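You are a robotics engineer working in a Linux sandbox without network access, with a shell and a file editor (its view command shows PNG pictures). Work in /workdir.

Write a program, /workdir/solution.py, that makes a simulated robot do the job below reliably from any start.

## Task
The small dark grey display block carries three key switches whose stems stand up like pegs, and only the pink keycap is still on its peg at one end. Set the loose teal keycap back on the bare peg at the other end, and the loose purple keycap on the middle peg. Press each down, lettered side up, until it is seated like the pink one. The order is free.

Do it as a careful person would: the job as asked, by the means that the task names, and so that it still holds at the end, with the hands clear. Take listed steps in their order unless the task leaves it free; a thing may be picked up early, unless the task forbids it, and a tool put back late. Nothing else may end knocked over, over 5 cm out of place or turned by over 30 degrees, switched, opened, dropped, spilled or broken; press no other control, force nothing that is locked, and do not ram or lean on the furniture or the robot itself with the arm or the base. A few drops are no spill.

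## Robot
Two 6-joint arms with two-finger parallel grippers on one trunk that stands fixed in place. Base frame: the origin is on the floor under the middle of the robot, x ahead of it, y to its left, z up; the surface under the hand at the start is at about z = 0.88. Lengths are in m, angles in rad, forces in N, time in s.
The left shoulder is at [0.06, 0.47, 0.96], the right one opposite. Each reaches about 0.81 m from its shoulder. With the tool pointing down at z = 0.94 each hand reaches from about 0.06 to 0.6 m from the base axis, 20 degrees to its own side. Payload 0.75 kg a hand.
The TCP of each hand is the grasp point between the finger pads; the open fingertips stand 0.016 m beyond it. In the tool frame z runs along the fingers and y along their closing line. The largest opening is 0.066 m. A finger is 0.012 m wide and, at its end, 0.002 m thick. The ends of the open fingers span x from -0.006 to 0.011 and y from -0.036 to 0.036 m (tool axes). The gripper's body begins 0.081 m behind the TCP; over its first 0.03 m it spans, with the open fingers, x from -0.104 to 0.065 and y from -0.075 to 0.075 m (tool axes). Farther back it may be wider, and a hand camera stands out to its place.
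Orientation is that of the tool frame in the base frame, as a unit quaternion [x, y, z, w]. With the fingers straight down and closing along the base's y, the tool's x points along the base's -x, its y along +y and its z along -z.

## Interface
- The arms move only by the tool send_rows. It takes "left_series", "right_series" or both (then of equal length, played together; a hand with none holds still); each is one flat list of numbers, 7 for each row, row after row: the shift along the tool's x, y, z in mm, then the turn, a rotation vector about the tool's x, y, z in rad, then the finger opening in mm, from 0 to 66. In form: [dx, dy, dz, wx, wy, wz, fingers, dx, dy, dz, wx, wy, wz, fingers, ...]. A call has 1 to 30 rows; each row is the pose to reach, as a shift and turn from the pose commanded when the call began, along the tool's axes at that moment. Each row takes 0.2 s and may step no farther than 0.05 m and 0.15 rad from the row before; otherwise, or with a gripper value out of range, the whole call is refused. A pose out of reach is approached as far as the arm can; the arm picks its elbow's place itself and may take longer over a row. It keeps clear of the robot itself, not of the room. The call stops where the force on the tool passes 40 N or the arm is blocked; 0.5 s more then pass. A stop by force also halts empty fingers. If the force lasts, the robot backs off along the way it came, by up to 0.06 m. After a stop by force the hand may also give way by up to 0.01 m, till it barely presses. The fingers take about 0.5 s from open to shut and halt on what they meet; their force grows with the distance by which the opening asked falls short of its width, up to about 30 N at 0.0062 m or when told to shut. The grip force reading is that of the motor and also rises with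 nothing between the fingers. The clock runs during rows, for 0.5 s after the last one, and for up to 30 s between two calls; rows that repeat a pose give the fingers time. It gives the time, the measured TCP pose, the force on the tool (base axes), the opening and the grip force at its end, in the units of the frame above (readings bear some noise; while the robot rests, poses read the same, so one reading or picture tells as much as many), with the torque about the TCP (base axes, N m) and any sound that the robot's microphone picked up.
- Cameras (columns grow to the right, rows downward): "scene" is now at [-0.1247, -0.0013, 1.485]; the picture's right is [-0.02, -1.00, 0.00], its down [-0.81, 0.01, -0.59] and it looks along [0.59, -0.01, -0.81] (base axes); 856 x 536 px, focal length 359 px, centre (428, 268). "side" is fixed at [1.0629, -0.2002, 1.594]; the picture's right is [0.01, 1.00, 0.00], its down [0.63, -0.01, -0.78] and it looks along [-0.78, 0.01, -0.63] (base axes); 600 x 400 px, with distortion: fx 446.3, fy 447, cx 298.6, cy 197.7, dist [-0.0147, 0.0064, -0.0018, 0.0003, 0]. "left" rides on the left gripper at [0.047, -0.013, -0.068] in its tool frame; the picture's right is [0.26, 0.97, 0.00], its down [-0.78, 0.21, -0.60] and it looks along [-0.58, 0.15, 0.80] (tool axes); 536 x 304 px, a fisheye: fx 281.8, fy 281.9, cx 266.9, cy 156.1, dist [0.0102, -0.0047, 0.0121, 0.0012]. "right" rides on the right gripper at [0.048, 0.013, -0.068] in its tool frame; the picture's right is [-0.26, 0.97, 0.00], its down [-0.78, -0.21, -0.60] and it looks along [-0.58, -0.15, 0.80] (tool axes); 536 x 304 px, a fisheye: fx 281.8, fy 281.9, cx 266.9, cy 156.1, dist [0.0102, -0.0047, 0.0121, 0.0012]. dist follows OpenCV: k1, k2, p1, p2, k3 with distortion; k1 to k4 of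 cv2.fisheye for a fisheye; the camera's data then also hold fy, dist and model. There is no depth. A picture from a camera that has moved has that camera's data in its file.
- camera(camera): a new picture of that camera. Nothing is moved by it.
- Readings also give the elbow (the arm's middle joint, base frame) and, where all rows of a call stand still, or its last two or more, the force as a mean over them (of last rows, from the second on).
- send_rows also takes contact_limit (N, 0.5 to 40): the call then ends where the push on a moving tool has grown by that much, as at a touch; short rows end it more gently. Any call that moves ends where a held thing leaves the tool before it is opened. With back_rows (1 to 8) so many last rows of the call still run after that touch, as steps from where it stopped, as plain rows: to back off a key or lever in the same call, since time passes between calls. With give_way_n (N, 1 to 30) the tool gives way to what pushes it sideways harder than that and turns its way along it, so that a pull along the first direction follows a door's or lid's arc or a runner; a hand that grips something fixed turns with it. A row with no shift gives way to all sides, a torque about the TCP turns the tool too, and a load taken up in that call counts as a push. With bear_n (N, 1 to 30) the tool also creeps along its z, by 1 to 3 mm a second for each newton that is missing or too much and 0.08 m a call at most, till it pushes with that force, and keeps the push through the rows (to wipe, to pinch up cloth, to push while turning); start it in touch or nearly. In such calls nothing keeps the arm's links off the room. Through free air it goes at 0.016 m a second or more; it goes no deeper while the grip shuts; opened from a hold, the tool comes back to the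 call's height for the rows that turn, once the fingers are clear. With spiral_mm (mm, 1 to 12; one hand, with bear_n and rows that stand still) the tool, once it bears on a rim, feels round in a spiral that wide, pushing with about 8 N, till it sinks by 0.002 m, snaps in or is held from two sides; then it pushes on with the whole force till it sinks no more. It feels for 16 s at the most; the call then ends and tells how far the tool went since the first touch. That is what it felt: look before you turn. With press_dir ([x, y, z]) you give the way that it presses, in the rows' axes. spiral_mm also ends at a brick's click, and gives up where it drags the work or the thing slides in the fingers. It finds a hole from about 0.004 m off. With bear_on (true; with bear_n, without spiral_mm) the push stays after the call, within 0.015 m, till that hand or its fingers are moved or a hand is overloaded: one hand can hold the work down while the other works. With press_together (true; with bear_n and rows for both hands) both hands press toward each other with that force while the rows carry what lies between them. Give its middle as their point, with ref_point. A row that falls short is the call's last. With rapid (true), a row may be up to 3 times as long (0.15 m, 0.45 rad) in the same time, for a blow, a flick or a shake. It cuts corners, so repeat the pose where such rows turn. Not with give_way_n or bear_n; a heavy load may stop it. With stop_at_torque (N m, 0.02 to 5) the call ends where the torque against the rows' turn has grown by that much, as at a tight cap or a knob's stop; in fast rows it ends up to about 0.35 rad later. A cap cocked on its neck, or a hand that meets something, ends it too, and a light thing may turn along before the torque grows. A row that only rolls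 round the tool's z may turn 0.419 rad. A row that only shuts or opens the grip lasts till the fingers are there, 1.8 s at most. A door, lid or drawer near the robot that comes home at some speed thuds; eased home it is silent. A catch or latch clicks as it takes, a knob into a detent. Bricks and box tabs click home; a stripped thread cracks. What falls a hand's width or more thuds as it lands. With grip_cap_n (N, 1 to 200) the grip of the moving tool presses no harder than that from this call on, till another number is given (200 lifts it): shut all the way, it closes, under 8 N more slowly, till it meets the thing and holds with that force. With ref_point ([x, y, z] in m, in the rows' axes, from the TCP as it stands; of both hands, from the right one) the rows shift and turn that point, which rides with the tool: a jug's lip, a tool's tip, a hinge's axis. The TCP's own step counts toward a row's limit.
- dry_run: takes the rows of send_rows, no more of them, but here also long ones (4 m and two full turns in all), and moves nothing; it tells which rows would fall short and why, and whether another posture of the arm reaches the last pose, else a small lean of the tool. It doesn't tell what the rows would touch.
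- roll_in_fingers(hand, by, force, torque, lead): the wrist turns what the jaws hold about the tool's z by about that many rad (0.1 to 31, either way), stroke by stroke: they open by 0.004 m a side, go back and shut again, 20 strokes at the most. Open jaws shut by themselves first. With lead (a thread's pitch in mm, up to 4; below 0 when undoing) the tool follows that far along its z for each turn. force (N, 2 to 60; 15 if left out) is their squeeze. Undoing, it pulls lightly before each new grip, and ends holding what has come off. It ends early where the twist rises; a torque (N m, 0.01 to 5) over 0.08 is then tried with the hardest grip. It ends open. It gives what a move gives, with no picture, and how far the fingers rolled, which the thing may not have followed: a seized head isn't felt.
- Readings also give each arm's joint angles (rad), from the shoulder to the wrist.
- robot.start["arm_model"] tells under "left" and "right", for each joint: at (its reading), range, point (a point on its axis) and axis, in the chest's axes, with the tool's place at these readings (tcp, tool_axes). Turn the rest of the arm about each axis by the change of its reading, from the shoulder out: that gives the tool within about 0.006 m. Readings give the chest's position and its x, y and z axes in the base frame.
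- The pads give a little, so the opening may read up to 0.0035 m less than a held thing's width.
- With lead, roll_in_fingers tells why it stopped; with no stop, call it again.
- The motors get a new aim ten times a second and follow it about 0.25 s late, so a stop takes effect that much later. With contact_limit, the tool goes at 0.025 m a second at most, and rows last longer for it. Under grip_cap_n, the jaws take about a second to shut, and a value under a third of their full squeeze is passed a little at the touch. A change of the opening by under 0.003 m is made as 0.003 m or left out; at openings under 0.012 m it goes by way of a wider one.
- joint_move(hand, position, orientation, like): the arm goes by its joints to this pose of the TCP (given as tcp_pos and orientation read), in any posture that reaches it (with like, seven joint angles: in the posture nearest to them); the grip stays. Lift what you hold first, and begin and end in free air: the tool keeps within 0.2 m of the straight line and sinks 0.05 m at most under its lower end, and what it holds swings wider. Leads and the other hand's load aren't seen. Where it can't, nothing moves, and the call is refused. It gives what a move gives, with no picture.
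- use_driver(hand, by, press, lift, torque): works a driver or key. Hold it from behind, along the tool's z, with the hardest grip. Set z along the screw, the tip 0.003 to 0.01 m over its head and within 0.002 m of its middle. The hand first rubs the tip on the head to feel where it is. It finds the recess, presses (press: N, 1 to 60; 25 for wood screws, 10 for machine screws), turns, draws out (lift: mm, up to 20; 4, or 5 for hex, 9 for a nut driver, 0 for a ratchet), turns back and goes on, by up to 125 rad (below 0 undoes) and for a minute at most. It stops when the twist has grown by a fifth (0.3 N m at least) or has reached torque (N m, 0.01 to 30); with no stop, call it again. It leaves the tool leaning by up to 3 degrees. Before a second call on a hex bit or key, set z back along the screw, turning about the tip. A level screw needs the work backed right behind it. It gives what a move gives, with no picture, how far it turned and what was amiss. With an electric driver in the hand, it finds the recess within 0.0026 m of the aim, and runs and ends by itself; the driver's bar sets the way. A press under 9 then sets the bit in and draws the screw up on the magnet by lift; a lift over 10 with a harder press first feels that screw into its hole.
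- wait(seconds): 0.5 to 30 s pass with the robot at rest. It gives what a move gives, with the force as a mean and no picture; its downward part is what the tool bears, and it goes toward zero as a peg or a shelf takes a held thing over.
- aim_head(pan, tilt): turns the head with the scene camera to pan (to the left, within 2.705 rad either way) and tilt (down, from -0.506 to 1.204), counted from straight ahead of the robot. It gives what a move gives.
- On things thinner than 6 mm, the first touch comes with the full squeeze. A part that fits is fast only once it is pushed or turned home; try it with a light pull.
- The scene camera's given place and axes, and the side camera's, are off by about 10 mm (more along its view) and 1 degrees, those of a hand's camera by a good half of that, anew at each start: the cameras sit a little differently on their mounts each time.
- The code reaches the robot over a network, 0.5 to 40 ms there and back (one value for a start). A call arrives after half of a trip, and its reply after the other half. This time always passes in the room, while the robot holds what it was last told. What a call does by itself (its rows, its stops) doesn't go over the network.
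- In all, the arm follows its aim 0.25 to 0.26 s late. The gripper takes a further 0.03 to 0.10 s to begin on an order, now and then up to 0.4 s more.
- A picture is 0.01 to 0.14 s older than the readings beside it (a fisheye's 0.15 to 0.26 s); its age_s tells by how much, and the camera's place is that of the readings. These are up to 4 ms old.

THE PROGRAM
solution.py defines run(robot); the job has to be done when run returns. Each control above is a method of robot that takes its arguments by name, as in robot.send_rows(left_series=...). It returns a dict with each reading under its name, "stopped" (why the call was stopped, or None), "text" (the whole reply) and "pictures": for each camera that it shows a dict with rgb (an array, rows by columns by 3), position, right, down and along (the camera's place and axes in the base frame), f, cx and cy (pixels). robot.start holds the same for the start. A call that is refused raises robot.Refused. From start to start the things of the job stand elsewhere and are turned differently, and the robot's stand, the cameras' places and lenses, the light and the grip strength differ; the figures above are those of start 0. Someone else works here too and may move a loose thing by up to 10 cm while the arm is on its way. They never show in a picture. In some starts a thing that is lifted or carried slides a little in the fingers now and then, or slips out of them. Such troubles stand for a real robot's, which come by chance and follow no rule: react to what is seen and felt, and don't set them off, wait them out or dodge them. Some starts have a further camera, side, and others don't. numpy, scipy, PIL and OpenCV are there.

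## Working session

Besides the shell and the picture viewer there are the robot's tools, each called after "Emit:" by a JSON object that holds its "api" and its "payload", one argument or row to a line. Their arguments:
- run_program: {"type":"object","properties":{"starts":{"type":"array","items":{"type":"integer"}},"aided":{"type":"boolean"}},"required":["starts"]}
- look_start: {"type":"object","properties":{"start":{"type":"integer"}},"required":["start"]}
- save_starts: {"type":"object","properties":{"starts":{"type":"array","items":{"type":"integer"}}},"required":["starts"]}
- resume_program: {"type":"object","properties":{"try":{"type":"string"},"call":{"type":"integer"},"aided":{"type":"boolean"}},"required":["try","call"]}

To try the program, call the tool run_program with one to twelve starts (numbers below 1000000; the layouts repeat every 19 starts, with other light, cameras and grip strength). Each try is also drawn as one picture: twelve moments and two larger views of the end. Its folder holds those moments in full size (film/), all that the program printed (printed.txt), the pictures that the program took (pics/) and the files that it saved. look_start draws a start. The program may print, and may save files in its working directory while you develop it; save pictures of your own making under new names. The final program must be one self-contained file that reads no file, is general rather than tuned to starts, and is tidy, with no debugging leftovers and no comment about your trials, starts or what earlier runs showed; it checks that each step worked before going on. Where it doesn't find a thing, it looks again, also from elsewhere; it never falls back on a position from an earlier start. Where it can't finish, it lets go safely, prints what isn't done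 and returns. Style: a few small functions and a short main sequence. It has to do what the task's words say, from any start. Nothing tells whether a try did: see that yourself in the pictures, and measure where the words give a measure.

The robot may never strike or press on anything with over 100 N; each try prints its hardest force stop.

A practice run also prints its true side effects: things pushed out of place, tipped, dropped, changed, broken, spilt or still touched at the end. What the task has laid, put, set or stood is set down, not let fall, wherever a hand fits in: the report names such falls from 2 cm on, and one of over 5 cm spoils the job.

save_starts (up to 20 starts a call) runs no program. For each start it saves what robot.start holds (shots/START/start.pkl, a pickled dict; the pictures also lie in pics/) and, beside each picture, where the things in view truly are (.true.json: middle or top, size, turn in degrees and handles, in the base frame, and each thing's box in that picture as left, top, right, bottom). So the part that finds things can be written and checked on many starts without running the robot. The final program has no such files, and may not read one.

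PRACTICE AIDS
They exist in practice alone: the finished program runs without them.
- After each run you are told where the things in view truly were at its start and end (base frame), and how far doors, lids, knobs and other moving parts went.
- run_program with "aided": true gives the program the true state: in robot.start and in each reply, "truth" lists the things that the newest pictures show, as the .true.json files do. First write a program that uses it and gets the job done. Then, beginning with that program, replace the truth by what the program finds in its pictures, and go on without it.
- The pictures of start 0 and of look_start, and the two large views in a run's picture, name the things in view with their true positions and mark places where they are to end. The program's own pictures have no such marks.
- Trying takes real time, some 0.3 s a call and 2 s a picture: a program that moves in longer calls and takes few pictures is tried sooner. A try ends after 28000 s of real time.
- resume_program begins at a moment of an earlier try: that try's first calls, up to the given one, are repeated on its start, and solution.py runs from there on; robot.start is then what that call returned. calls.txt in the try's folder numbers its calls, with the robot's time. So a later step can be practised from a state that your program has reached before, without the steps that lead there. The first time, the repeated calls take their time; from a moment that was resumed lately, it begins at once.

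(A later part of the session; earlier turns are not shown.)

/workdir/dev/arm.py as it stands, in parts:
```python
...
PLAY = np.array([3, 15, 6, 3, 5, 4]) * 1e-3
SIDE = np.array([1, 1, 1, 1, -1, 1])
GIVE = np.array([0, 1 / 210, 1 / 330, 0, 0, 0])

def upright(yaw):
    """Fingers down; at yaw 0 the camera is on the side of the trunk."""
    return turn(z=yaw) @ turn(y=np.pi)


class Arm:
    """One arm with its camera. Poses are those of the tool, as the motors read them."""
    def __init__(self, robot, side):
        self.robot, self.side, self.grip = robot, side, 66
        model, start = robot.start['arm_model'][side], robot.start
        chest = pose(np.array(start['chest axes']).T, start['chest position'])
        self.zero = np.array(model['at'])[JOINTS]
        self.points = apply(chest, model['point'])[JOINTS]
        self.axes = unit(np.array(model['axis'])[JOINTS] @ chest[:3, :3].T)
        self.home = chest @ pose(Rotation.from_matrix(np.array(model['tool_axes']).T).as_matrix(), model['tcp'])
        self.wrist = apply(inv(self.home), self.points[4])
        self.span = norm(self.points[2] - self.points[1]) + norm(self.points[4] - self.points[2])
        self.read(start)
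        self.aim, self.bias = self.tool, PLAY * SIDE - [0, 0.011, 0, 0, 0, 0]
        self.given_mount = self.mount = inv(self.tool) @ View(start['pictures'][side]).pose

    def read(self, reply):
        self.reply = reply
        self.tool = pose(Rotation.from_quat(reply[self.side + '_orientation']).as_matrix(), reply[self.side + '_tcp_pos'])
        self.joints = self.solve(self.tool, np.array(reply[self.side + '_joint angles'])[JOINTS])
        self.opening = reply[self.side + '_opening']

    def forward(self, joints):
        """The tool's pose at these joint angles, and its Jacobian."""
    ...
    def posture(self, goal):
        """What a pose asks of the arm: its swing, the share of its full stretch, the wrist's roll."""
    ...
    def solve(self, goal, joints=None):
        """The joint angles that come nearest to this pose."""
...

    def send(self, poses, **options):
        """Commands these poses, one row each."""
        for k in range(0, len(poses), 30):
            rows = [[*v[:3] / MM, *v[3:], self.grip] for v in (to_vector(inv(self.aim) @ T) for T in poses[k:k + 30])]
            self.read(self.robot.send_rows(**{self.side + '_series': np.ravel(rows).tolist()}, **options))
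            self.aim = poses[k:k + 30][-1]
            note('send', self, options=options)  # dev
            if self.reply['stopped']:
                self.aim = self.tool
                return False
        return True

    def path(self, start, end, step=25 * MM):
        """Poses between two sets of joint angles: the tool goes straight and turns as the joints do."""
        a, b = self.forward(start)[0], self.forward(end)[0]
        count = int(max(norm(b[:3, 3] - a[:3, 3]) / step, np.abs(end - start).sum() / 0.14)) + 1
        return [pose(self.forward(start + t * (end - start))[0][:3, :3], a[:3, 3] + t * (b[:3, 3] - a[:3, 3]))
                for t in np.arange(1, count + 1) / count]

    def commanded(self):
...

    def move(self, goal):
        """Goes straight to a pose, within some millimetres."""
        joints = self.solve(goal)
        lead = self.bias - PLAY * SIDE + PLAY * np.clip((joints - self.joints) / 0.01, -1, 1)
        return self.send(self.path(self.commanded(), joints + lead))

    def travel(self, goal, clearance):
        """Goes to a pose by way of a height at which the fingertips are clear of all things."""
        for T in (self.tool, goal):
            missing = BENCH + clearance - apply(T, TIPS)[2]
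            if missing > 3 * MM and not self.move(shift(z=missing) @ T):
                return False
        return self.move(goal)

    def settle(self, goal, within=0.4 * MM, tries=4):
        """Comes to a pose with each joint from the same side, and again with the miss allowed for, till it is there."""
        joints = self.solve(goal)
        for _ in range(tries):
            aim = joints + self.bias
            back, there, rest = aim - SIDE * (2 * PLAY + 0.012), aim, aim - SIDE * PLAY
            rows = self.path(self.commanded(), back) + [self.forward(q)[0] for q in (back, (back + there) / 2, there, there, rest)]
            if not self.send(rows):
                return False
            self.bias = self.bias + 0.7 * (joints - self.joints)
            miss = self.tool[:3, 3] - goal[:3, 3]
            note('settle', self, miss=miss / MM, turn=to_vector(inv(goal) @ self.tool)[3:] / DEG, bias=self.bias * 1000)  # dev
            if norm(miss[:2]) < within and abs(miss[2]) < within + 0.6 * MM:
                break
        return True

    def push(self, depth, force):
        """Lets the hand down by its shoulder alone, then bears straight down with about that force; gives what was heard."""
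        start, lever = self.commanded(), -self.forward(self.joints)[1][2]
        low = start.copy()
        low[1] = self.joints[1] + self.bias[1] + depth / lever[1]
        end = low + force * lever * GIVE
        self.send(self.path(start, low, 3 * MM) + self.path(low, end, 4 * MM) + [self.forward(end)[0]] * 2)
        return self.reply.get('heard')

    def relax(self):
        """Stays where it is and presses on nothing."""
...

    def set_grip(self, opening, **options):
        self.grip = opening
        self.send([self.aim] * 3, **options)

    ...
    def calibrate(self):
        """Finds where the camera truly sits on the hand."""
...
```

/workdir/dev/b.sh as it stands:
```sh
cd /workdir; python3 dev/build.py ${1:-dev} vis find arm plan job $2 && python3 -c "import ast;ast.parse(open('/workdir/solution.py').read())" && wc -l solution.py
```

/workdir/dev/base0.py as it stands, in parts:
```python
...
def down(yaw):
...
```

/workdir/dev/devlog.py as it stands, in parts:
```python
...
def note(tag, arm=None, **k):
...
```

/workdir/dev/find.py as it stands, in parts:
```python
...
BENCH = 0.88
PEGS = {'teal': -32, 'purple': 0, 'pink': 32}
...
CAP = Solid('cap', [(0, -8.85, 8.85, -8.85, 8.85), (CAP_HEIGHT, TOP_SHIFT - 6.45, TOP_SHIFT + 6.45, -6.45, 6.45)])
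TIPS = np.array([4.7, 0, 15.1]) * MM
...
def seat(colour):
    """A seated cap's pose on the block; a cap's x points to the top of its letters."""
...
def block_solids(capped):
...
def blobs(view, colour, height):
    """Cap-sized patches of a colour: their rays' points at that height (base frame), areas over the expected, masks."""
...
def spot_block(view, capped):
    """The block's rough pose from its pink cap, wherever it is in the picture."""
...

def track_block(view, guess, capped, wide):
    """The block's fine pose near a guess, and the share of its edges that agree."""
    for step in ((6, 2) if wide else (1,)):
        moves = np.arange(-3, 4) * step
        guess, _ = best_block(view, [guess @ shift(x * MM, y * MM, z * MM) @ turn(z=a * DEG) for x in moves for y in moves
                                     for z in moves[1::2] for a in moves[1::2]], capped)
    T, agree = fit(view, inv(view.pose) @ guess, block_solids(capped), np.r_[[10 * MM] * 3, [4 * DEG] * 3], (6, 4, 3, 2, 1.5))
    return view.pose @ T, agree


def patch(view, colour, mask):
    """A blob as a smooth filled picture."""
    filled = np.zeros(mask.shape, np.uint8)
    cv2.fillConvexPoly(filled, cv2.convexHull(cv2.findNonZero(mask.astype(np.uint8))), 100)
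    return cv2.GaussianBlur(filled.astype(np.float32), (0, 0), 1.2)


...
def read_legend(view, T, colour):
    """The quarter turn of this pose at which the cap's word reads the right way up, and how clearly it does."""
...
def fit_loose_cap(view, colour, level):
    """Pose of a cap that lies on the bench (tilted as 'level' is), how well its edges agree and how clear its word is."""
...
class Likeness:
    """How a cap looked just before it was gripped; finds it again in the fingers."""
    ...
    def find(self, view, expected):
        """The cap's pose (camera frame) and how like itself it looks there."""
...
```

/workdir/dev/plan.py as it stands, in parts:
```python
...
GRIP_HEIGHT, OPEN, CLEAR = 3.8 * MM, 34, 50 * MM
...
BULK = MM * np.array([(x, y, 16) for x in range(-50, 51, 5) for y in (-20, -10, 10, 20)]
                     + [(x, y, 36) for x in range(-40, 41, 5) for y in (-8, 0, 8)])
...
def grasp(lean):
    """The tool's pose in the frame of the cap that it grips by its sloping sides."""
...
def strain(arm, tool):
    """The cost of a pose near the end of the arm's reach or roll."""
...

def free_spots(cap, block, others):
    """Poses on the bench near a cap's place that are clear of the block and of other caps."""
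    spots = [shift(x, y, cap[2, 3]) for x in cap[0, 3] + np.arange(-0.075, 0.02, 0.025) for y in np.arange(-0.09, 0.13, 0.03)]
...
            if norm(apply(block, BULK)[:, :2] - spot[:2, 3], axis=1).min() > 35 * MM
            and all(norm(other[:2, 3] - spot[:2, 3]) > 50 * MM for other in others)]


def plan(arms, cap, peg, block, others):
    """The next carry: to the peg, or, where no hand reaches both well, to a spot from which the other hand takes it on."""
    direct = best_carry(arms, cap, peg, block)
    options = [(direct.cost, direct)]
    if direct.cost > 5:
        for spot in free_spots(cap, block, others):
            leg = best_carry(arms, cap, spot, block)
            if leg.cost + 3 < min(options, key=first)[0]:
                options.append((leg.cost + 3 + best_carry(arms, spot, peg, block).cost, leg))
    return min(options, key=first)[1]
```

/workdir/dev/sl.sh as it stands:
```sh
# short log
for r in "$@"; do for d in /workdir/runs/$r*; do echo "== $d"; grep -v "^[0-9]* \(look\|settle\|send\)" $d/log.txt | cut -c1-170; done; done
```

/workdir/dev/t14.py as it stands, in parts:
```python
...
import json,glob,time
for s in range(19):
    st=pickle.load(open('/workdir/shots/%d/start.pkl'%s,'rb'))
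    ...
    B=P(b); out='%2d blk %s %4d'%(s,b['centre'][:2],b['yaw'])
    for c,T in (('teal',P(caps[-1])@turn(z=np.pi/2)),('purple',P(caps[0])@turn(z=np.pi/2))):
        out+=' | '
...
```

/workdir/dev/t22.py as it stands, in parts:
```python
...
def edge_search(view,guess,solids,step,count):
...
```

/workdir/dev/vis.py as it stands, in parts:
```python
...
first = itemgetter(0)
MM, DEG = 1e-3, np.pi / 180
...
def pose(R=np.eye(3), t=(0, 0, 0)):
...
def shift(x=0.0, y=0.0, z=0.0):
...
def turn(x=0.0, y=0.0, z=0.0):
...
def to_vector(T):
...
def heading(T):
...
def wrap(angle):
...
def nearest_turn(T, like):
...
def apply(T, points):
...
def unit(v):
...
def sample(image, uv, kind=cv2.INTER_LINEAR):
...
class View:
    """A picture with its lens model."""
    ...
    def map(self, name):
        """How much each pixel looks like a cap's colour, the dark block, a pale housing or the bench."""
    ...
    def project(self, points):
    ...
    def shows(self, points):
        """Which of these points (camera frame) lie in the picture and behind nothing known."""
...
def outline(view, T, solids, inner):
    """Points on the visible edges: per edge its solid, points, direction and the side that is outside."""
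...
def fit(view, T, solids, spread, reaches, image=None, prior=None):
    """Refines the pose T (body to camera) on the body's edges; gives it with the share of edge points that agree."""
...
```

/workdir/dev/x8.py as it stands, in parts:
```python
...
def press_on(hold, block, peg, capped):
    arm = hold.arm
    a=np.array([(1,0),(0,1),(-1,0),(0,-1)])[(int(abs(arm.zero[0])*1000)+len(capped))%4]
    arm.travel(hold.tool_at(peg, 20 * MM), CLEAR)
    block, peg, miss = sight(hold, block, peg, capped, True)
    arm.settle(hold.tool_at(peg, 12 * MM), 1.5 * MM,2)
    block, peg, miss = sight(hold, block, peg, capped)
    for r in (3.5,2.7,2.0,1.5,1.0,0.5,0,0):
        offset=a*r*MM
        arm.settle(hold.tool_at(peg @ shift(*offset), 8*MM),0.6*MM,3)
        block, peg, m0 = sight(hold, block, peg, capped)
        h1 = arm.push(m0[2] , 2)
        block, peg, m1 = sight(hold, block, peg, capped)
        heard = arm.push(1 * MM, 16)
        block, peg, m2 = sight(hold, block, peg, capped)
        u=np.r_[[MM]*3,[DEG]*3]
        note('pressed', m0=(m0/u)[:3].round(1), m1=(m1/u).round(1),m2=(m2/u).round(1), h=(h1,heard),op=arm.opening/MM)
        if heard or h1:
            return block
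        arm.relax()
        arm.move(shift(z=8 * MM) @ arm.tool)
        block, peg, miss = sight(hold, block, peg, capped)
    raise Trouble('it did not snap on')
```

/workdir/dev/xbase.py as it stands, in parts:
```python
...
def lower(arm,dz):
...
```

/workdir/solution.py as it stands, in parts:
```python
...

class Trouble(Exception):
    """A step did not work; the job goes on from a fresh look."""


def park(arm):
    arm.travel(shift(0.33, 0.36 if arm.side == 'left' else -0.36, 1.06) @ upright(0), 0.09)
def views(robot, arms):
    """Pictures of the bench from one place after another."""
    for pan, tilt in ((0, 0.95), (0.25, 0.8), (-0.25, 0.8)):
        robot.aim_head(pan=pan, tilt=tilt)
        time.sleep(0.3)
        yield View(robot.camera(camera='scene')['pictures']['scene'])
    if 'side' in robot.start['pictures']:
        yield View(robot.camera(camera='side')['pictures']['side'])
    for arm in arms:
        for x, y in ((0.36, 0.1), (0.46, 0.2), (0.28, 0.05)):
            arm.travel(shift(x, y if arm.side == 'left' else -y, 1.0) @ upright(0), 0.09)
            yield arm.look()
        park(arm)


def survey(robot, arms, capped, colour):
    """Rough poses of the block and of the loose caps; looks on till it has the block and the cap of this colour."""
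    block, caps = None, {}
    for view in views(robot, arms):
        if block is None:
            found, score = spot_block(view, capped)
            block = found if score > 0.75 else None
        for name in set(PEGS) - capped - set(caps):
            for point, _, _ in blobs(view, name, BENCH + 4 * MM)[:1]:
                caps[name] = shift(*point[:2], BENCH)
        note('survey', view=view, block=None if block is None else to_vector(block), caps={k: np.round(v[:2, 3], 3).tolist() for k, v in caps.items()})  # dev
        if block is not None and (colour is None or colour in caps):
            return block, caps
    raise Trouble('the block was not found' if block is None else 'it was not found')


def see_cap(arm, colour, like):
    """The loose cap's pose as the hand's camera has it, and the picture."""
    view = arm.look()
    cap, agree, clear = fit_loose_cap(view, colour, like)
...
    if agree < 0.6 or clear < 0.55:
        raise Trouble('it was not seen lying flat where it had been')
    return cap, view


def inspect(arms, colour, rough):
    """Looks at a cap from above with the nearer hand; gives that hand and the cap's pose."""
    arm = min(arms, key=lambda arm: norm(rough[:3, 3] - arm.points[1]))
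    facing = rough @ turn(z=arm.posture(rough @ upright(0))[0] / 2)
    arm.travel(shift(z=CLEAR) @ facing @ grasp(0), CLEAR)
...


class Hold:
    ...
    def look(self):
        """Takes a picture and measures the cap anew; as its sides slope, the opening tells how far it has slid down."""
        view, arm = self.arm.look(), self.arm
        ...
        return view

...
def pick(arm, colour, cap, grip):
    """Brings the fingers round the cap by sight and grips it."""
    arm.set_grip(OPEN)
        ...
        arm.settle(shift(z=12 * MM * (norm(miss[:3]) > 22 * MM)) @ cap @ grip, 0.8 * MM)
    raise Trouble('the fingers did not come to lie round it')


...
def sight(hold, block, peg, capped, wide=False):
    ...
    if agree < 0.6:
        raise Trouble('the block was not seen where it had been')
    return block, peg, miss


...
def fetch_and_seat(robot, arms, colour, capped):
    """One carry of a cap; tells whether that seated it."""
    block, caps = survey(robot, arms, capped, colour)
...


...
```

```bash
cd /workdir/dev && python3 - <<'E'
p='find.py'; s=open(p).read()
a=s.index("def track_block"); b=s.index("def patch")
s=s[:a]+'''def edge_search(view, T, solids, span):
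    """The poses within a span of this one (camera frame) whose edges lie on most contrast, the best first."""
    edges, step = outline(view, T, solids, True), 1.6 if span > 5 * MM else 1
    if not edges:
        return []
    points = np.vstack([edge[1] for edge in edges])[::2]
    directions = np.vstack([np.tile(edge[2], (len(edge[1]), 1)) for edge in edges])[::2]
    along = unit(view.project(apply(T, points + 0.1 * MM * directions)) - view.project(apply(T, points)))
    across, image = 1.5 * step * along[:, ::-1] * [-1, 1], cv2.GaussianBlur(np.log(view.image + 10), (0, 0), step)
    moves, ray = np.arange(-span, span + 1e-6, step * MM), unit(inv(T)[:3, 3])
    turns = [pose(turn(z=a * DEG)[:3, :3], depth * MM * ray) for depth in range(-6, 7, 3) for a in range(-4, 5, 2)]
    poses = (T @ np.array([shift(x, y) for x in moves for y in moves])[:, None] @ turns).reshape(-1, 4, 4)
    uv = view.project(np.einsum('nij,kj->nki', poses[:, :3, :3], points) + poses[:, None, :3, 3])
    contrast = norm(sample(image, uv + across) - sample(image, uv - across), axis=-1)
    return poses[np.argsort(-np.minimum(contrast, 0.35).mean(1))[:30:6]]


def track_block(view, guess, capped, span):
    """The block's fine pose within a span of a guess, and the share of its edges that agree."""
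    solids, best = block_solids(capped), (guess, 0)
    for start in edge_search(view, inv(view.pose) @ guess, solids, span):
        T, agree = fit(view, start, solids, np.r_[[10 * MM] * 3, 2 * DEG, 2 * DEG, 4 * DEG], (4, 3, 2, 2, 1.5))
        if agree > best[1]:
            best = view.pose @ T, agree
        if agree > 0.72:
            break
    return best


'''+s[b:]
open(p,'w').write(s)

p='arm.py'; s=open(p).read()
s=s.replace('''def upright(yaw):''','''class Trouble(Exception):
    """A step did not work; the job goes on from a fresh look."""


def upright(yaw):''')
a=s.index("    def send(");b=s.index("    def path(")
s=s[:a]+'''    def send(self, poses, **options):
        """Commands these poses, one row each."""
        for k in range(0, len(poses), 30):
            rows = [[*v[:3] / MM, *v[3:], self.grip] for v in (to_vector(inv(self.aim) @ T) for T in poses[k:k + 30])]
            try:
                self.read(self.robot.send_rows(**{self.side + '_series': np.ravel(rows).tolist()}, **options))
            except self.robot.Refused as refusal:
                raise Trouble(f'a move was refused: {refusal}')
            self.aim = self.tool if self.reply['stopped'] else poses[k:k + 30][-1]
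            note('send', self, options=options)  # dev
            if self.reply['stopped']:
                raise Trouble(self.reply['stopped'])

'''+s[b:]
s=s.replace("""        self.opening = reply[self.side + '_opening']
""","""        self.opening = reply[self.side + '_opening']
        self.snapped = self.snapped or 'snap' in str(reply.get('heard'))
""")
s=s.replace("self.robot, self.side, self.grip = robot, side, 66","self.robot, self.side, self.grip, self.snapped = robot, side, 66, False")
a=s.index("    def move(");b=s.index("    def set_grip(")
s=s[:a]+'''    def move(self, goal):
        """Goes straight to a pose, within some millimetres."""
        joints = self.solve(goal)
        lead = self.bias - PLAY * SIDE + PLAY * np.clip((joints - self.joints) / 0.01, -1, 1)
        self.send(self.path(self.commanded(), joints + lead))

    def travel(self, goal, clearance):
        """Goes to a pose by way of a height at which the fingertips are clear of all things."""
        for T in (self.tool, goal):
            missing = BENCH + clearance - apply(T, TIPS)[2]
            if missing > 3 * MM:
                self.move(shift(z=missing) @ T)
        self.move(goal)

    def settle(self, goal, across, up, tries=4):
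        """Comes to a pose with each joint from the same side, and again with the miss allowed for, till it is there."""
        joints = self.solve(goal)
        for k in range(tries):
            aim = joints + self.bias
            back, rest = aim - SIDE * (2 * PLAY + 0.012), aim - SIDE * PLAY
            self.send(self.path(self.commanded(), back) + [self.forward(q)[0] for q in (back, (back + aim) / 2, aim, aim, rest)])
            miss = self.tool[:3, 3] - goal[:3, 3]
            self.bias = self.bias + (0.7 if norm(miss) > 2.5 * MM else 0.4) * (joints - self.joints).clip(-0.015, 0.015)
            note('settle', self, miss=miss / MM, turn=to_vector(inv(goal) @ self.tool)[3:] / DEG, bias=self.bias * 1000)  # dev
            if norm(miss[:2]) < across and abs(miss[2]) < up:
                break

    def slant(self, point):
        """How far a point of the hand goes sideways for each unit that the shoulder lifts it."""
        out = point - self.points[1]
        return np.r_[-out[2] * out[:2] / (out[:2] @ out[:2]), 0]

    def push(self, depth, force):
        """Lets the hand down by its shoulder alone, then bears straight down with about that force."""
        start, lever = self.commanded(), -self.forward(self.joints)[1][2]
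        low = self.joints + self.bias - SIDE * PLAY if self.pressing else start.copy()
        low[1] = self.joints[1] + self.bias[1] + depth / lever[1]
        end = low + force * lever * GIVE
        self.send(self.path(start, low, 3 * MM) + self.path(low, end, 4 * MM) + [self.forward(end)[0]] * 2)

    def relax(self):
        """Stays where it is and presses on nothing."""
        self.send(self.path(self.commanded(), self.joints + self.bias - SIDE * PLAY, 8 * MM))

'''+s[b:]
s=s.replace('''    def push(self, depth, force):
        """Lets the hand down by its shoulder alone, then bears straight down with about that force."""
        start, lever = self.commanded(), -self.forward(self.joints)[1][2]
        low = self.joints + self.bias - SIDE * PLAY if self.pressing else start.copy()
        low[1] = self.joints[1] + self.bias[1] + depth / lever[1]
        end = low + force * lever * GIVE
        self.send(self.path(start, low, 3 * MM) + self.path(low, end, 4 * MM) + [self.forward(end)[0]] * 2)
''','''    def lower(self, depth):
        """Lets the hand down by its shoulder alone; gives how far it went."""
        start, top = self.commanded(), self.tool[2, 3]
        end = start.copy()
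        end[1] = self.joints[1] + self.bias[1] - depth / self.forward(self.joints)[1][2, 1]
        self.send(self.path(start, end, 3 * MM) + [self.forward(end)[0]])
        return top - self.tool[2, 3]

    def bear(self, force):
        """Bears straight down with about so much more force."""
        start = self.commanded()
        end = start - force * self.forward(self.joints)[1][2] * GIVE
        self.send(self.path(start, end, 4 * MM) + [self.forward(end)[0]] * 2)
''')
open(p,'w').write(s)

p='plan.py'; s=open(p).read()
a=s.index("def free_spots");b=s.index("def plan(")
s=s[:a]+'''def free_spots(cap, block, others):
    """Poses on the bench midway between the arms, no nearer than what lies on it, and clear of that."""
    nearest = min(T[0, 3] for T in (cap, block, *others))
    spots = [shift(x, y, cap[2, 3]) for x in nearest + np.array([0, 0.03, 0.06]) for y in np.arange(-0.09, 0.1, 0.03)]
    return [spot @ turn(z=yaw * DEG) for spot in spots for yaw in range(0, 360, 45)
            if norm(apply(block, BULK)[:, :2] - spot[:2, 3], axis=1).min() > 35 * MM
            and all(norm(other[:2, 3] - spot[:2, 3]) > 50 * MM for other in others)]


'''+s[b:]
open(p,'w').write(s)
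E
cat > job.py <<'E'
from plan import *  # dev

HOVER, OVER = 8 * MM, 20 * MM


def park(arm):
    arm.travel(shift(0.33, 0.36 if arm.side == 'left' else -0.36, 1.06) @ upright(0), 0.09)


def views(robot, arms):
    """Pictures of the bench from one place after another."""
    for pan, tilt in ((0, 0.95), (0.25, 0.8), (-0.25, 0.8)):
        robot.aim_head(pan=pan, tilt=tilt)
        time.sleep(0.3)
        yield View(robot.camera(camera='scene')['pictures']['scene'])
    if 'side' in robot.start['pictures']:
        yield View(robot.camera(camera='side')['pictures']['side'])
    for arm in arms:
        for x, y in ((0.36, 0.1), (0.46, 0.2), (0.28, 0.05)):
            arm.travel(shift(x, y if arm.side == 'left' else -y, 1.0) @ upright(0), 0.09)
            yield arm.look()
        park(arm)


def survey(robot, arms, capped, colour):
    """Rough poses of the block and of the loose caps; looks on till it has the block and the cap of this colour."""
    block, caps = None, {}
    for view in views(robot, arms):
        if block is None:
            found, score = spot_block(view, capped)
            block = found if score > 0.75 else None
        for name in set(PEGS) - capped - set(caps):
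            for point, _, _ in blobs(view, name, BENCH + 4 * MM)[:1]:
                caps[name] = shift(*point[:2], BENCH)
        note('survey', view=view, block=None if block is None else to_vector(block), caps={k: np.round(v[:2, 3], 3).tolist() for k, v in caps.items()})  # dev
        if block is not None and colour in caps:
            return block, caps
    raise Trouble('the block was not found' if block is None else 'it was not found')


def see_cap(arm, colour, like, within):
    """The loose cap's pose as the hand's camera has it, and the picture."""
    view = arm.look()
    cap, agree, clear = fit_loose_cap(view, colour, like)
    note('cap', arm, T=cap, agree=float(agree), clear=float(clear), v=None if cap is None else to_vector(cap) / np.r_[[MM] * 3, [DEG] * 3])  # dev
    if cap is None or norm(cap[:3, 3] - like[:3, 3]) > within:
        raise Trouble('it was no longer where it had been')
    if agree < 0.6 or clear < 0.55:
        raise Trouble('it was not seen lying lettered side up')
    return cap, view


def inspect(arms, colour, rough):
    """Looks at a cap from above with the nearer hand; gives that hand and the cap's pose."""
    arm = min(arms, key=lambda arm: norm(rough[:3, 3] - arm.points[1]))
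    facing = rough @ turn(z=arm.posture(rough @ upright(0))[0] / 2)
    arm.travel(shift(z=CLEAR) @ facing @ grasp(0), CLEAR)
    return arm, see_cap(arm, colour, facing, 45 * MM)[0]


def corrected(T, rough, cap):
    """A pose from the survey as a hand would see it, going by a cap that both have seen."""
    return pose((cap @ turn(z=-heading(cap)))[:3, :3] @ T[:3, :3], T[:3, 3] + cap[:3, 3] - rough[:3, 3])


class Hold:
    """A cap in the fingers: where it came from, how it looks and where it sits in the tool's frame."""

    def __init__(self, arm, colour, cap, view):
        self.arm, self.colour, self.source = arm, colour, cap
        self.likeness = Likeness(view, inv(view.pose) @ cap, colour)
        for force in (5, 10, 15):
            arm.set_grip(0, grip_cap_n=force)
        self.width, self.gripped = arm.opening, inv(arm.tool) @ cap
        self.gripped[1, 3] = 0
        self.gripped = self.pose = self.gripped @ turn(z=-np.arctan2(self.gripped[1, 0], self.gripped[1, 1]))
        self.look()

    def look(self):
        """Takes a picture and measures the cap anew; as its sides slope, the opening tells how far it has slid down."""
        view, arm = self.arm.look(), self.arm
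        expected = self.gripped @ shift(z=(arm.opening - self.width) / 0.6)
        T, likeness = self.likeness.find(view, inv(arm.mount) @ expected)
        note('held', arm, held=arm.mount @ T, like=float(likeness), op=arm.opening / MM, d=to_vector(inv(self.gripped) @ arm.mount @ T) / np.r_[[MM] * 3, [DEG] * 3])  # dev
        if likeness < 0.7 or not 9 * MM < arm.opening < 19 * MM:
            raise Trouble('it was not in the fingers as it should be')
        self.pose = arm.mount @ T
        view.blockers.append((T, CAP))
        return view

    def tool_at(self, target, height):
        return target @ shift(z=height) @ inv(self.pose)


def pick(arm, colour, cap, grip):
    """Brings the fingers round the cap by sight and grips it."""
    arm.set_grip(OPEN)
    arm.travel(shift(z=35 * MM) @ cap @ grip, CLEAR)
    for step in range(8):
        seen, view = see_cap(arm, colour, cap, 30 * MM)
        seen = nearest_turn(seen, cap)
        if abs(wrap(heading(seen) - heading(cap))) > 20 * DEG:
            raise Trouble('it was turned')
        cap = seen
        miss = to_vector(inv(cap) @ arm.tool @ inv(grip))
        note('miss', arm, miss=miss / np.r_[[MM] * 3, [DEG] * 3])  # dev
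        if (np.abs(miss) < np.r_[1.2 * MM, 1.4 * MM, 0.8 * MM, 2 * DEG, 5 * DEG, 3 * DEG] * (1 + 0.2 * max(step - 3, 0))).all():
            return Hold(arm, colour, cap, view)
        if norm(miss[:3]) > 22 * MM or norm(miss[:2]) > 7 * MM:
            arm.settle(cap @ shift(z=12 * MM) @ grip, 2 * MM, 2.5 * MM)
        else:
            arm.settle(cap @ grip, 1 * MM, 0.8 * MM)
    raise Trouble('the fingers did not come to lie round it')


def let_go(arm):
    arm.relax()
    arm.set_grip(28)
    arm.move(shift(z=35 * MM) @ arm.tool)


def bare(view, spot):
    """Whether the picture shows nothing but bench round this spot."""
    steps = np.arange(-20, 21, 2) * MM
    points = apply(inv(view.pose) @ spot, [(x, y, 0) for x in steps for y in steps])
    points = points[view.shows(points)]
    return len(points) > 100 and sample(view.map('bench'), view.project(points)[None]).mean() > 0.85


def set_down(hold, spot):
    """Sets the cap on a bare place at or beside this spot, feeling for the bench."""
    arm = hold.arm
    for x, y in ((0, 0), (0.05, 0), (0, 0.05), (0, -0.05), (0.05, 0.05), (0.05, -0.05)):
        place = shift(x, y) @ spot
        arm.travel(hold.tool_at(place, CLEAR - GRIP_HEIGHT), CLEAR)
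        view = arm.look()
        view.blockers.append((inv(arm.mount) @ hold.pose, CAP))
        note('bare', bare=bare(view, place))  # dev
        if bare(view, place):
            break
    arm.settle(hold.tool_at(place, 10 * MM), 3 * MM, 3 * MM)
    for depth in (18, 12, 12, 12):
        if arm.lower(depth * MM) < (depth - 4) * MM:
            break
    let_go(arm)


def sight(hold, block, capped, span):
    """The block's pose, from the same picture in which the held cap is measured."""
    view = hold.look()
    found, agree = track_block(view, block, capped, span)
    if agree < 0.6:
        spotted, _ = spot_block(view, capped)
        found, agree = track_block(view, block if spotted is None else spotted, capped, 14 * MM)
    note('sight', hold.arm, block=found, capped=list(capped), agree=float(agree), b=found[:3, 3] / MM)  # dev
    if agree < 0.6:
        raise Trouble('the block was not seen where it had been')
    return found


def line_up(hold, block, place, capped):
    """Brings the cap by sight to where the shoulder will let it down on its place on the block; gives the block and the drop."""
    arm, span = hold.arm, 14 * MM
    arm.travel(hold.tool_at(block @ place, OVER), CLEAR)
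    for step in range(10):
        block = sight(hold, block, capped, span)
        peg = block @ place
        if strain(arm, hold.tool_at(peg, 0)) > 25:
            raise Trouble('its peg was out of this hand\'s reach')
        miss, slant = to_vector(inv(peg) @ arm.tool @ hold.pose), arm.slant(peg[:3, 3])
        aside = norm(miss[:2] - miss[2] * (slant @ peg[:3, :2]))
        note('aside', aside=aside / MM, miss=miss / np.r_[[MM] * 3, [DEG] * 3])  # dev
        if aside < (0.7 + 0.1 * step) * MM and miss[2] < 13 * MM and norm(miss[3:]) < (3 + 0.3 * step) * DEG:
            return block, miss[2]
        if aside > 20 * MM:
            arm.travel(hold.tool_at(peg, OVER), CLEAR)
        else:
            height, span = HOVER + 3 * MM * (aside > 4 * MM), 4 * MM
            arm.settle(shift(*slant * height) @ hold.tool_at(peg, height), 0.6 * MM + aside / 10, 3 * MM)
    raise Trouble('it could not be lined up with its peg')


def press_on(hold, block, place, capped):
    """Presses the cap on its peg, harder by steps, till it snaps home; gives the block's pose."""
    arm = hold.arm
    arm.snapped = False
    for _ in range(4):
        block, drop = line_up(hold, block, place, capped)
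        arm.lower(drop + 1 * MM)
        for force in (10, 5, 4):
            arm.bear(force)
            if arm.snapped:
                note('snapped', force=force, miss=to_vector(inv(sight(hold, block, capped, 4 * MM) @ place) @ arm.tool @ hold.pose) / np.r_[[MM] * 3, [DEG] * 3])  # dev
                return block
        note('nosnap', miss=to_vector(inv(sight(hold, block, capped, 4 * MM) @ place) @ arm.tool @ hold.pose) / np.r_[[MM] * 3, [DEG] * 3])  # dev
        arm.relax()
    raise Trouble('it did not snap on')


def check_seated(arm, colour, block, capped):
    """Looks whether the cap, let go, sits on its peg as the pink one does."""
    view = arm.look()
    block, agree = track_block(view, block, capped | {colour}, 8 * MM)
    expected = inv(view.pose) @ block @ seat(colour)
    T, fits = fit(view, expected, [CAP], np.r_[[2 * MM] * 3, [3 * DEG] * 3], (2, 1.5))
    miss = to_vector(inv(expected) @ T)
    note('check', arm, block=block, capped=list(capped | {colour}), agree=float(agree), fits=float(fits), miss=miss / np.r_[[MM] * 3, [DEG] * 3], clear=float(read_legend(view, T, colour)[1]))  # dev
    if min(agree, fits) < 0.6 or norm(miss[:3]) > 2.5 * MM or norm(miss[3:]) > 6 * DEG:
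        raise Trouble('it was not seen seated')


def carry_cap(robot, arms, colour, capped):
    """One carry of a cap; tells whether that seated it."""
    block, caps = survey(robot, arms, capped, colour)
    rough = caps.pop(colour)
    looker, cap = inspect(arms, colour, rough)
    seen = pose(block[:3, :3], corrected(block, rough, cap)[:3, 3])
    carry = plan(arms, cap, seen @ seat(colour), seen, list(caps.values()))
    note('plan', side=carry.arm.side, cost=carry.cost, lean=np.arcsin(carry.grip[0, 2]) / DEG, yaws=np.array([heading(carry.source), heading(carry.target)]) / DEG, to=carry.target[:3, 3] / MM)  # dev
    if carry.arm is not looker:
        park(looker)
    hold = pick(carry.arm, colour, carry.source, carry.grip)
    if carry.target[2, 3] < seen[2, 3] + 15 * MM:
        set_down(hold, corrected(carry.target, cap, hold.source))
        return False
    try:
        block = press_on(hold, corrected(block, rough, hold.source), inv(seen) @ carry.target, capped)
    except Trouble:
        if carry.arm.opening > 9 * MM and not carry.arm.snapped:
            set_down(hold, hold.source)
        raise
    let_go(carry.arm)
    check_seated(carry.arm, colour, block, capped)
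    return True


def withdraw(arms):
    for arm in arms:
        if arm.grip == 0:
            let_go(arm)
        park(arm)


def run(robot):
    arms, capped = [Arm(robot, 'left'), Arm(robot, 'right')], {'pink'}
    for arm in arms:
        park(arm)
        arm.calibrate()
    for colour in ('teal', 'purple'):
        for _ in range(4):
            try:
                if carry_cap(robot, arms, colour, capped):
                    capped.add(colour)
            except Trouble as trouble:
                print(colour, trouble)
                note('trouble', what=str(trouble))  # dev
            withdraw(arms)
            if colour in capped:
                break
E
sh b.sh dev; sed -i "s/caps\[0\])@turn(z=np.pi\/2)))/caps[0])@turn(z=np.pi\/2)))/; s/for s in range(19)/for s in (0,4,13,15)/" t14.py; python3 t14.py
```

```text
1034 solution.py
 0 blk [0.481, 0.041]  -86 |  l c1.7 lean12 s0.766/0.950 r37/50 across |  l c6.7 lean20 s0.954/0.949 r-41/-45 along
 4 blk [0.478, 0.11]   67 |  l c1.5 lean4 s0.814/0.953 r-138/21 across |  r c0.6 lean4 s0.867/0.954 r-52/35 [direct 12.1] ->[0.38 0.  ] (7s) l c0.4 lean4 s0.953/0.936 r-35/18 across
13 blk [0.462, 0.068]  -58 |  l c0.4 lean0 s0.809/0.930 r43/76 across |  r c0.4 lean4 s0.867/0.951 r-52/-11 [direct 6.3] ->[0.38 0.  ] (8s) l c1.4 lean8 s0.928/0.941 r11/-14 along
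15 blk [0.438, 0.04]  176 |  l c3.8 lean16 s0.805/0.965 r52/-51 across |  r c0.1 lean0 s0.821/0.934 r42/-9 [direct 7.8] ->[ 0.38 -0.03] (7s) l c1.6 lean12 s0.946/0.941 r13/-48 across
```

Emit:
{"api": "run_program", "payload": {
  "starts": [1,3,4,6]
}}

```text
start 1: the program ran to its end; ended at 212 s after 134 calls; force stops 0; side effects: none; picture: runs/019_start1/film.png
truly, at the start (base frame, m): keycap display block middle [0.319, 0.061, 0.893], turned -79.0 degrees; keycap middle [0.325, 0.03, 0.911], turned -79.0 degrees; keycap middle [0.38, -0.07, 0.884], turned -90.0 degrees; keycap middle [0.4, 0.15, 0.884], turned -90.0 degrees; divider strip middle [0.65, 0.193, 0.881], turned -91.0 degrees; red test key middle [0.55, -0.386, 0.915], slid to -0.0 (shut 0.0, open 0.004)
truly, at the end (base frame, m): keycap display block middle [0.335, 0.021, 0.893], turned -82.0 degrees; red test key middle [0.55, -0.386, 0.915], slid to -0.0 (shut 0.0, open 0.004); yellow test key middle [0.55, -0.41, 0.915], slid to -0.0 (shut 0.0, open 0.004); green test key middle [0.55, -0.434, 0.915], slid to -0.0 (shut 0.0, open 0.004); blue test key middle [0.55, -0.458, 0.915], slid to -0.0 (shut 0.0, open 0.004); key tester middle [0.58, -0.43, 0.894], turned -90.0 degrees; key tester switch middle [0.598, -0.474, 0.908], turned to 9.0 degrees (shut 9.0, open -9.0); keycap middle [0.33, 0.052, 0.911], turned -81.0 degrees; aluminium offcut middle [0.502, 0.615, 0.881], turned -26.0 degrees; five-light frame plate middle [0.664, 0.39, 0.882], turned -91.0 degrees; red-stem key switch middle [0.584, -0.562, 0.892], turned -91.0 degrees; keycap middle [0.335, 0.021, 0.911], turned -83.0 degrees; switch tray middle [0.565, -0.6, 0.889], turned -88.0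 degrees; keycap middle [0.34, -0.011, 0.911], turned -82.0 degrees; brown-stem key switch middle [0.584, -0.6, 0.892], turned -66.0 degrees; blue-stem key switch middle [0.546, -0.64, 0.892], turned -71.0 degrees
truly, parts that move: red test key slides from 0 (shut) to 4 (open) mm: -0 at the start, -0 to -0 on the way, -0 at the end; blue test key slides from 0 (shut) to 4 (open) mm: -0 at the start, -0 to -0 on the way, -0 at the end; yellow test key slides from 0 (shut) to 4 (open) mm: -0 at the start, -0 to -0 on the way, -0 at the end; green test key slides from 0 (shut) to 4 (open) mm: -0 at the start, -0 to -0 on the way, -0 at the end; key tester switch turns from 9 (shut) to -9 (open) degrees: 9 at the start, 9 to 9 on the way, 9 at the end
purple it could not be lined up with its peg

start 3: the program ran to its end; ended at 123 s after 77 calls; force stops 0; side effects: none; picture: runs/019_start3/film.png
truly, at the start (base frame, m): keycap display block middle [0.312, -0.003, 0.893], turned -163.0 degrees; keycap middle [0.281, -0.013, 0.911], turned -163.0 degrees; keycap middle [0.4, 0.15, 0.884], turned -90.0 degrees; keycap middle [0.38, -0.07, 0.884], turned -90.0 degrees; divider strip middle [0.65, 0.193, 0.881], turned -91.0 degrees; red test key middle [0.55, -0.386, 0.915], slid to -0.0 (shut 0.0, open 0.004); number-pad switch plate middle [0.7, 0.044, 0.881], turned -89.0 degrees; yellow test key middle [0.55, -0.41, 0.915], slid to -0.0 (shut 0.0, open 0.004); five-light frame plate middle [0.664, 0.391, 0.882], turned -91.0 degrees
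truly, at the end (base frame, m): keycap display block middle [0.312, -0.003, 0.893], turned -162.0 degrees; red test key middle [0.55, -0.386, 0.915], slid to -0.0 (shut 0.0, open 0.004); yellow test key middle [0.55, -0.41, 0.915], slid to -0.0 (shut 0.0, open 0.004); green test key middle [0.55, -0.434, 0.915], slid to -0.0 (shut 0.0, open 0.004); blue test key middle [0.55, -0.458, 0.915], slid to -0.0 (shut 0.0, open 0.004); key tester middle [0.58, -0.43, 0.894], turned -90.0 degrees; key tester switch middle [0.598, -0.474, 0.908], turned to 9.0 degrees (shut 9.0, open -9.0); red-stem key switch middle [0.547, -0.565, 0.892], turned -66.0 degrees; aluminium offcut middle [0.502, 0.615, 0.881], turned -26.0 degrees; brown-stem key switch middle [0.547, -0.597, 0.892], turned -96.0 degrees; five-light frame plate middle [0.664, 0.391, 0.882], turned -91.0 degrees; red-stem key switch middle [0.585, -0.562, 0.892], turned -91.0 degrees; switch tray middle [0.565, -0.6, 0.889], turned -88.0 degrees; keycap middle [0.343, 0.007, 0.911], turned -163.0 degrees; keycap middle [0.282, -0.012, 0.911], turned -162.0 degrees; brown-stem key switch middle [0.584, -0.6, 0.892], turned -66.0 degrees
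truly, parts that move: red test key slides from 0 (shut) to 4 (open) mm: -0 at the start, -0 to -0 on the way, -0 at the end; yellow test key slides from 0 (shut) to 4 (open) mm: -0 at the start, -0 to -0 on the way, -0 at the end; green test key slides from 0 (shut) to 4 (open) mm: -0 at the start, -0 to -0 on the way, -0 at the end; blue test key slides from 0 (shut) to 4 (open) mm: -0 at the start, -0 to -0 on the way, -0 at the end; key tester switch turns from 9 (shut) to -9 (open) degrees: 9 at the start, 9 to 9 on the way, 9 at the end

start 4: the program ran to its end; ended at 228 s after 130 calls; force stops 0; side effects: none; picture: runs/019_start4/film.png
truly, at the start (base frame, m): keycap display block middle [0.478, 0.11, 0.893], turned 67.0 degrees; keycap middle [0.38, -0.07, 0.884], turned -90.0 degrees; keycap middle [0.4, 0.15, 0.884], turned -90.0 degrees; keycap middle [0.491, 0.139, 0.911], turned 67.0 degrees; divider strip middle [0.65, 0.193, 0.881], turned -91.0 degrees
truly, at the end (base frame, m): keycap display block middle [0.476, 0.111, 0.893], turned 66.0 degrees; red test key middle [0.55, -0.386, 0.915], slid to -0.0 (shut 0.0, open 0.004); yellow test key middle [0.55, -0.41, 0.915], slid to -0.0 (shut 0.0, open 0.004); green test key middle [0.55, -0.434, 0.915], slid to -0.0 (shut 0.0, open 0.004); blue test key middle [0.55, -0.458, 0.915], slid to -0.0 (shut 0.0, open 0.004); keycap middle [0.489, 0.14, 0.911], turned 66.0 degrees; key tester middle [0.58, -0.43, 0.894], turned -90.0 degrees; keycap middle [0.476, 0.111, 0.911], turned 67.0 degrees; key tester switch middle [0.598, -0.474, 0.908], turned to 9.0 degrees (shut 9.0, open -9.0); keycap middle [0.463, 0.082, 0.911], turned 67.0 degrees; aluminium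 offcut middle [0.502, 0.615, 0.881], turned -26.0 degrees; five-light frame plate middle [0.664, 0.39, 0.882], turned -91.0 degrees; red-stem key switch middle [0.584, -0.562, 0.892], turned -91.0 degrees; switch tray middle [0.565, -0.6, 0.889], turned -88.0 degrees; blue-stem key switch middle [0.546, -0.64, 0.892], turned -71.0 degrees; divider strip middle [0.65, 0.193, 0.881], turned -91.0 degrees
truly, parts that move: red test key slides from 0 (shut) to 4 (open) mm: -0 at the start, -0 to -0 on the way, -0 at the end; yellow test key slides from 0 (shut) to 4 (open) mm: -0 at the start, -0 to -0 on the way, -0 at the end; green test key slides from 0 (shut) to 4 (open) mm: -0 at the start, -0 to -0 on the way, -0 at the end; blue test key slides from 0 (shut) to 4 (open) mm: -0 at the start, -0 to -0 on the way, -0 at the end; key tester switch turns from 9 (shut) to -9 (open) degrees: 9 at the start, 9 to 9 on the way, 9 at the end

start 6: the program ran to its end; ended at 180 s after 112 calls; force stops 0; side effects: none; picture: runs/019_start6/film.png
truly, at the start (base frame, m): keycap display block middle [0.274, 0.002, 0.893], turned -33.0 degrees; keycap middle [0.301, -0.016, 0.911], turned -33.0 degrees; keycap middle [0.4, 0.15, 0.884], turned -90.0 degrees; keycap middle [0.38, -0.07, 0.884], turned -90.0 degrees; divider strip middle [0.65, 0.193, 0.881], turned -91.0 degrees; five-light frame plate middle [0.664, 0.39, 0.882], turned -91.0 degrees; number-pad switch plate middle [0.7, 0.044, 0.881], turned -89.0 degrees; red test key middle [0.55, -0.386, 0.915], slid to -0.0 (shut 0.0, open 0.004); aluminium offcut middle [0.502, 0.615, 0.881], turned -26.0 degrees; yellow test key middle [0.55, -0.41, 0.915], slid to -0.0 (shut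 0.0, open 0.004)
truly, at the end (base frame, m): keycap display block middle [0.274, 0.001, 0.893], turned -33.0 degrees; red test key middle [0.55, -0.386, 0.915], slid to -0.0 (shut 0.0, open 0.004); yellow test key middle [0.55, -0.41, 0.915], slid to -0.0 (shut 0.0, open 0.004); green test key middle [0.55, -0.434, 0.915], slid to -0.0 (shut 0.0, open 0.004); blue test key middle [0.55, -0.458, 0.915], slid to -0.0 (shut 0.0, open 0.004); key tester middle [0.58, -0.43, 0.894], turned -90.0 degrees; key tester switch middle [0.598, -0.474, 0.908], turned to 9.0 degrees (shut 9.0, open -9.0); aluminium offcut middle [0.502, 0.615, 0.881], turned -26.0 degrees; five-light frame plate middle [0.664, 0.39, 0.882], turned -91.0 degrees; keycap middle [0.3, -0.016, 0.911], turned -33.0 degrees; switch tray middle [0.565, -0.6, 0.889], turned -88.0 degrees; keycap middle [0.247, 0.019, 0.911], turned -34.0 degrees; blue-stem key switch middle [0.546, -0.64, 0.892], turned -71.0 degrees; keycap middle [0.274, 0.001, 0.911], turned -34.0 degrees; divider strip middle [0.65, 0.193, 0.881], turned -91.0 degrees
truly, parts that move: red test key slides from 0 (shut) to 4 (open) mm: -0 at the start, -0 to -0 on the way, -0 at the end; yellow test key slides from 0 (shut) to 4 (open) mm: -0 at the start, -0 to -0 on the way, -0 at the end; green test key slides from 0 (shut) to 4 (open) mm: -0 at the start, -0 to -0 on the way, -0 at the end; blue test key slides from 0 (shut) to 4 (open) mm: -0 at the start, -0 to -0 on the way, -0 at the end; key tester switch turns from 9 (shut) to -9 (open) degrees: 9 at the start, 9 to 9 on the way, 9 at the end
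```

```bash
cd /workdir/dev && sh sl.sh 019 | grep "==\|snap\|plan\|trouble\|check\|bare"
```

```text
== /workdir/runs/019_start1
10 plan {side: left, cost: 0.38, lean: 0.0, yaws: [0.89, 12.0], to: [318.2, 96.38, 905.26]}
59 snapped {force: 10, miss: [0.31, 0.18, -0.87, -0.1, 0.56, -0.45]}
64 check {agree: 0.95, fits: 0.95, miss: [0.18, 0.1, -0.55, 0.02, 0.22, 0.63], clear: 0.83}
72 plan {side: right, cost: 2.67, lean: 12.0, yaws: [90.6, 102.0], to: [317.25, 57.43, 904.82]}
193 bare {bare: np.True_}
200 trouble {what: it could not be lined up with its peg}
208 plan {side: right, cost: 0.58, lean: 4.0, yaws: [0.79, 9.0], to: [332.74, 17.46, 905.18]}
247 snapped {force: 10, miss: [0.8, -0.29, -1.29, -0.77, -0.66, -0.4]}
252 check {agree: 0.77, fits: 0.79, miss: [0.45, -0.23, -0.57, 0.18, -1.09, -1.24], clear: 0.83}
== /workdir/runs/019_start3
10 plan {side: left, cost: 0.1, lean: 0.0, yaws: [-3.41, -72.0], to: [344.85, 17.08, 908.64]}
57 snapped {force: 10, miss: [0.67, 0.32, -2.09, -1.52, 2.9, -0.91]}
62 check {agree: 0.82, fits: 0.79, miss: [0.14, -0.23, -0.47, -2.61, -0.19, -0.02], clear: 0.76}
70 plan {side: right, cost: 0.9, lean: 0.0, yaws: [90.37, 18.0], to: [307.77, -5.55, 907.18]}
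124 snapped {force: 10, miss: [0.21, -0.2, -0.89, -1.16, 0.2, 0.89]}
129 check {agree: 0.91, fits: 0.95, miss: [-0.04, 0.14, -0.1, 0.92, 0.46, 0.84], clear: 0.82}
== /workdir/runs/019_start4
10 plan {side: left, cost: 1.55, lean: 4.0, yaws: [175.64, -24.0], to: [463.54, 80.66, 904.7]}
69 snapped {force: 10, miss: [0.97, 0.13, -1.61, -0.71, 0.54, 0.11]}
74 check {agree: 0.89, fits: 0.88, miss: [-0.87, 0.02, -2.0, 2.65, 0.2, 0.19], clear: 0.73}
82 plan {side: right, cost: 0.8, lean: 4.0, yaws: [6.63, 90.0], to: [385.93, 0.0, 879.87]}
120 bare {bare: np.True_}
134 plan {side: left, cost: 0.31, lean: 4.0, yaws: [-102.12, -27.0], to: [475.35, 109.39, 904.56]}
223 snapped {force: 10, miss: [0.82, 0.15, -1.76, 0.16, 0.22, -0.29]}
228 check {agree: 0.83, fits: 0.72, miss: [-0.84, 0.2, -1.5, 3.39, 0.29, -0.12], clear: 0.86}
== /workdir/runs/019_start6
10 plan {side: left, cost: 0.89, lean: 0.0, yaws: [-90.45, -33.0], to: [248.14, 16.91, 904.43]}
67 snapped {force: 10, miss: [0.86, 0.3, -2.39, -0.13, 1.33, -0.65]}
72 check {agree: 0.85, fits: 0.91, miss: [0.02, -0.22, -0.38, -0.57, -0.14, -0.58], clear: 0.72}
80 plan {side: right, cost: 0.15, lean: 0.0, yaws: [2.02, 57.0], to: [275.45, 1.34, 903.85]}
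211 snapped {force: 10, miss: [0.32, -0.22, -1.1, -0.3, 2.14, -0.17]}
216 check {agree: 0.72, fits: 0.82, miss: [-0.4, 0.17, 1.36, 0.9, -1.08, -0.46], clear: 0.84}
```

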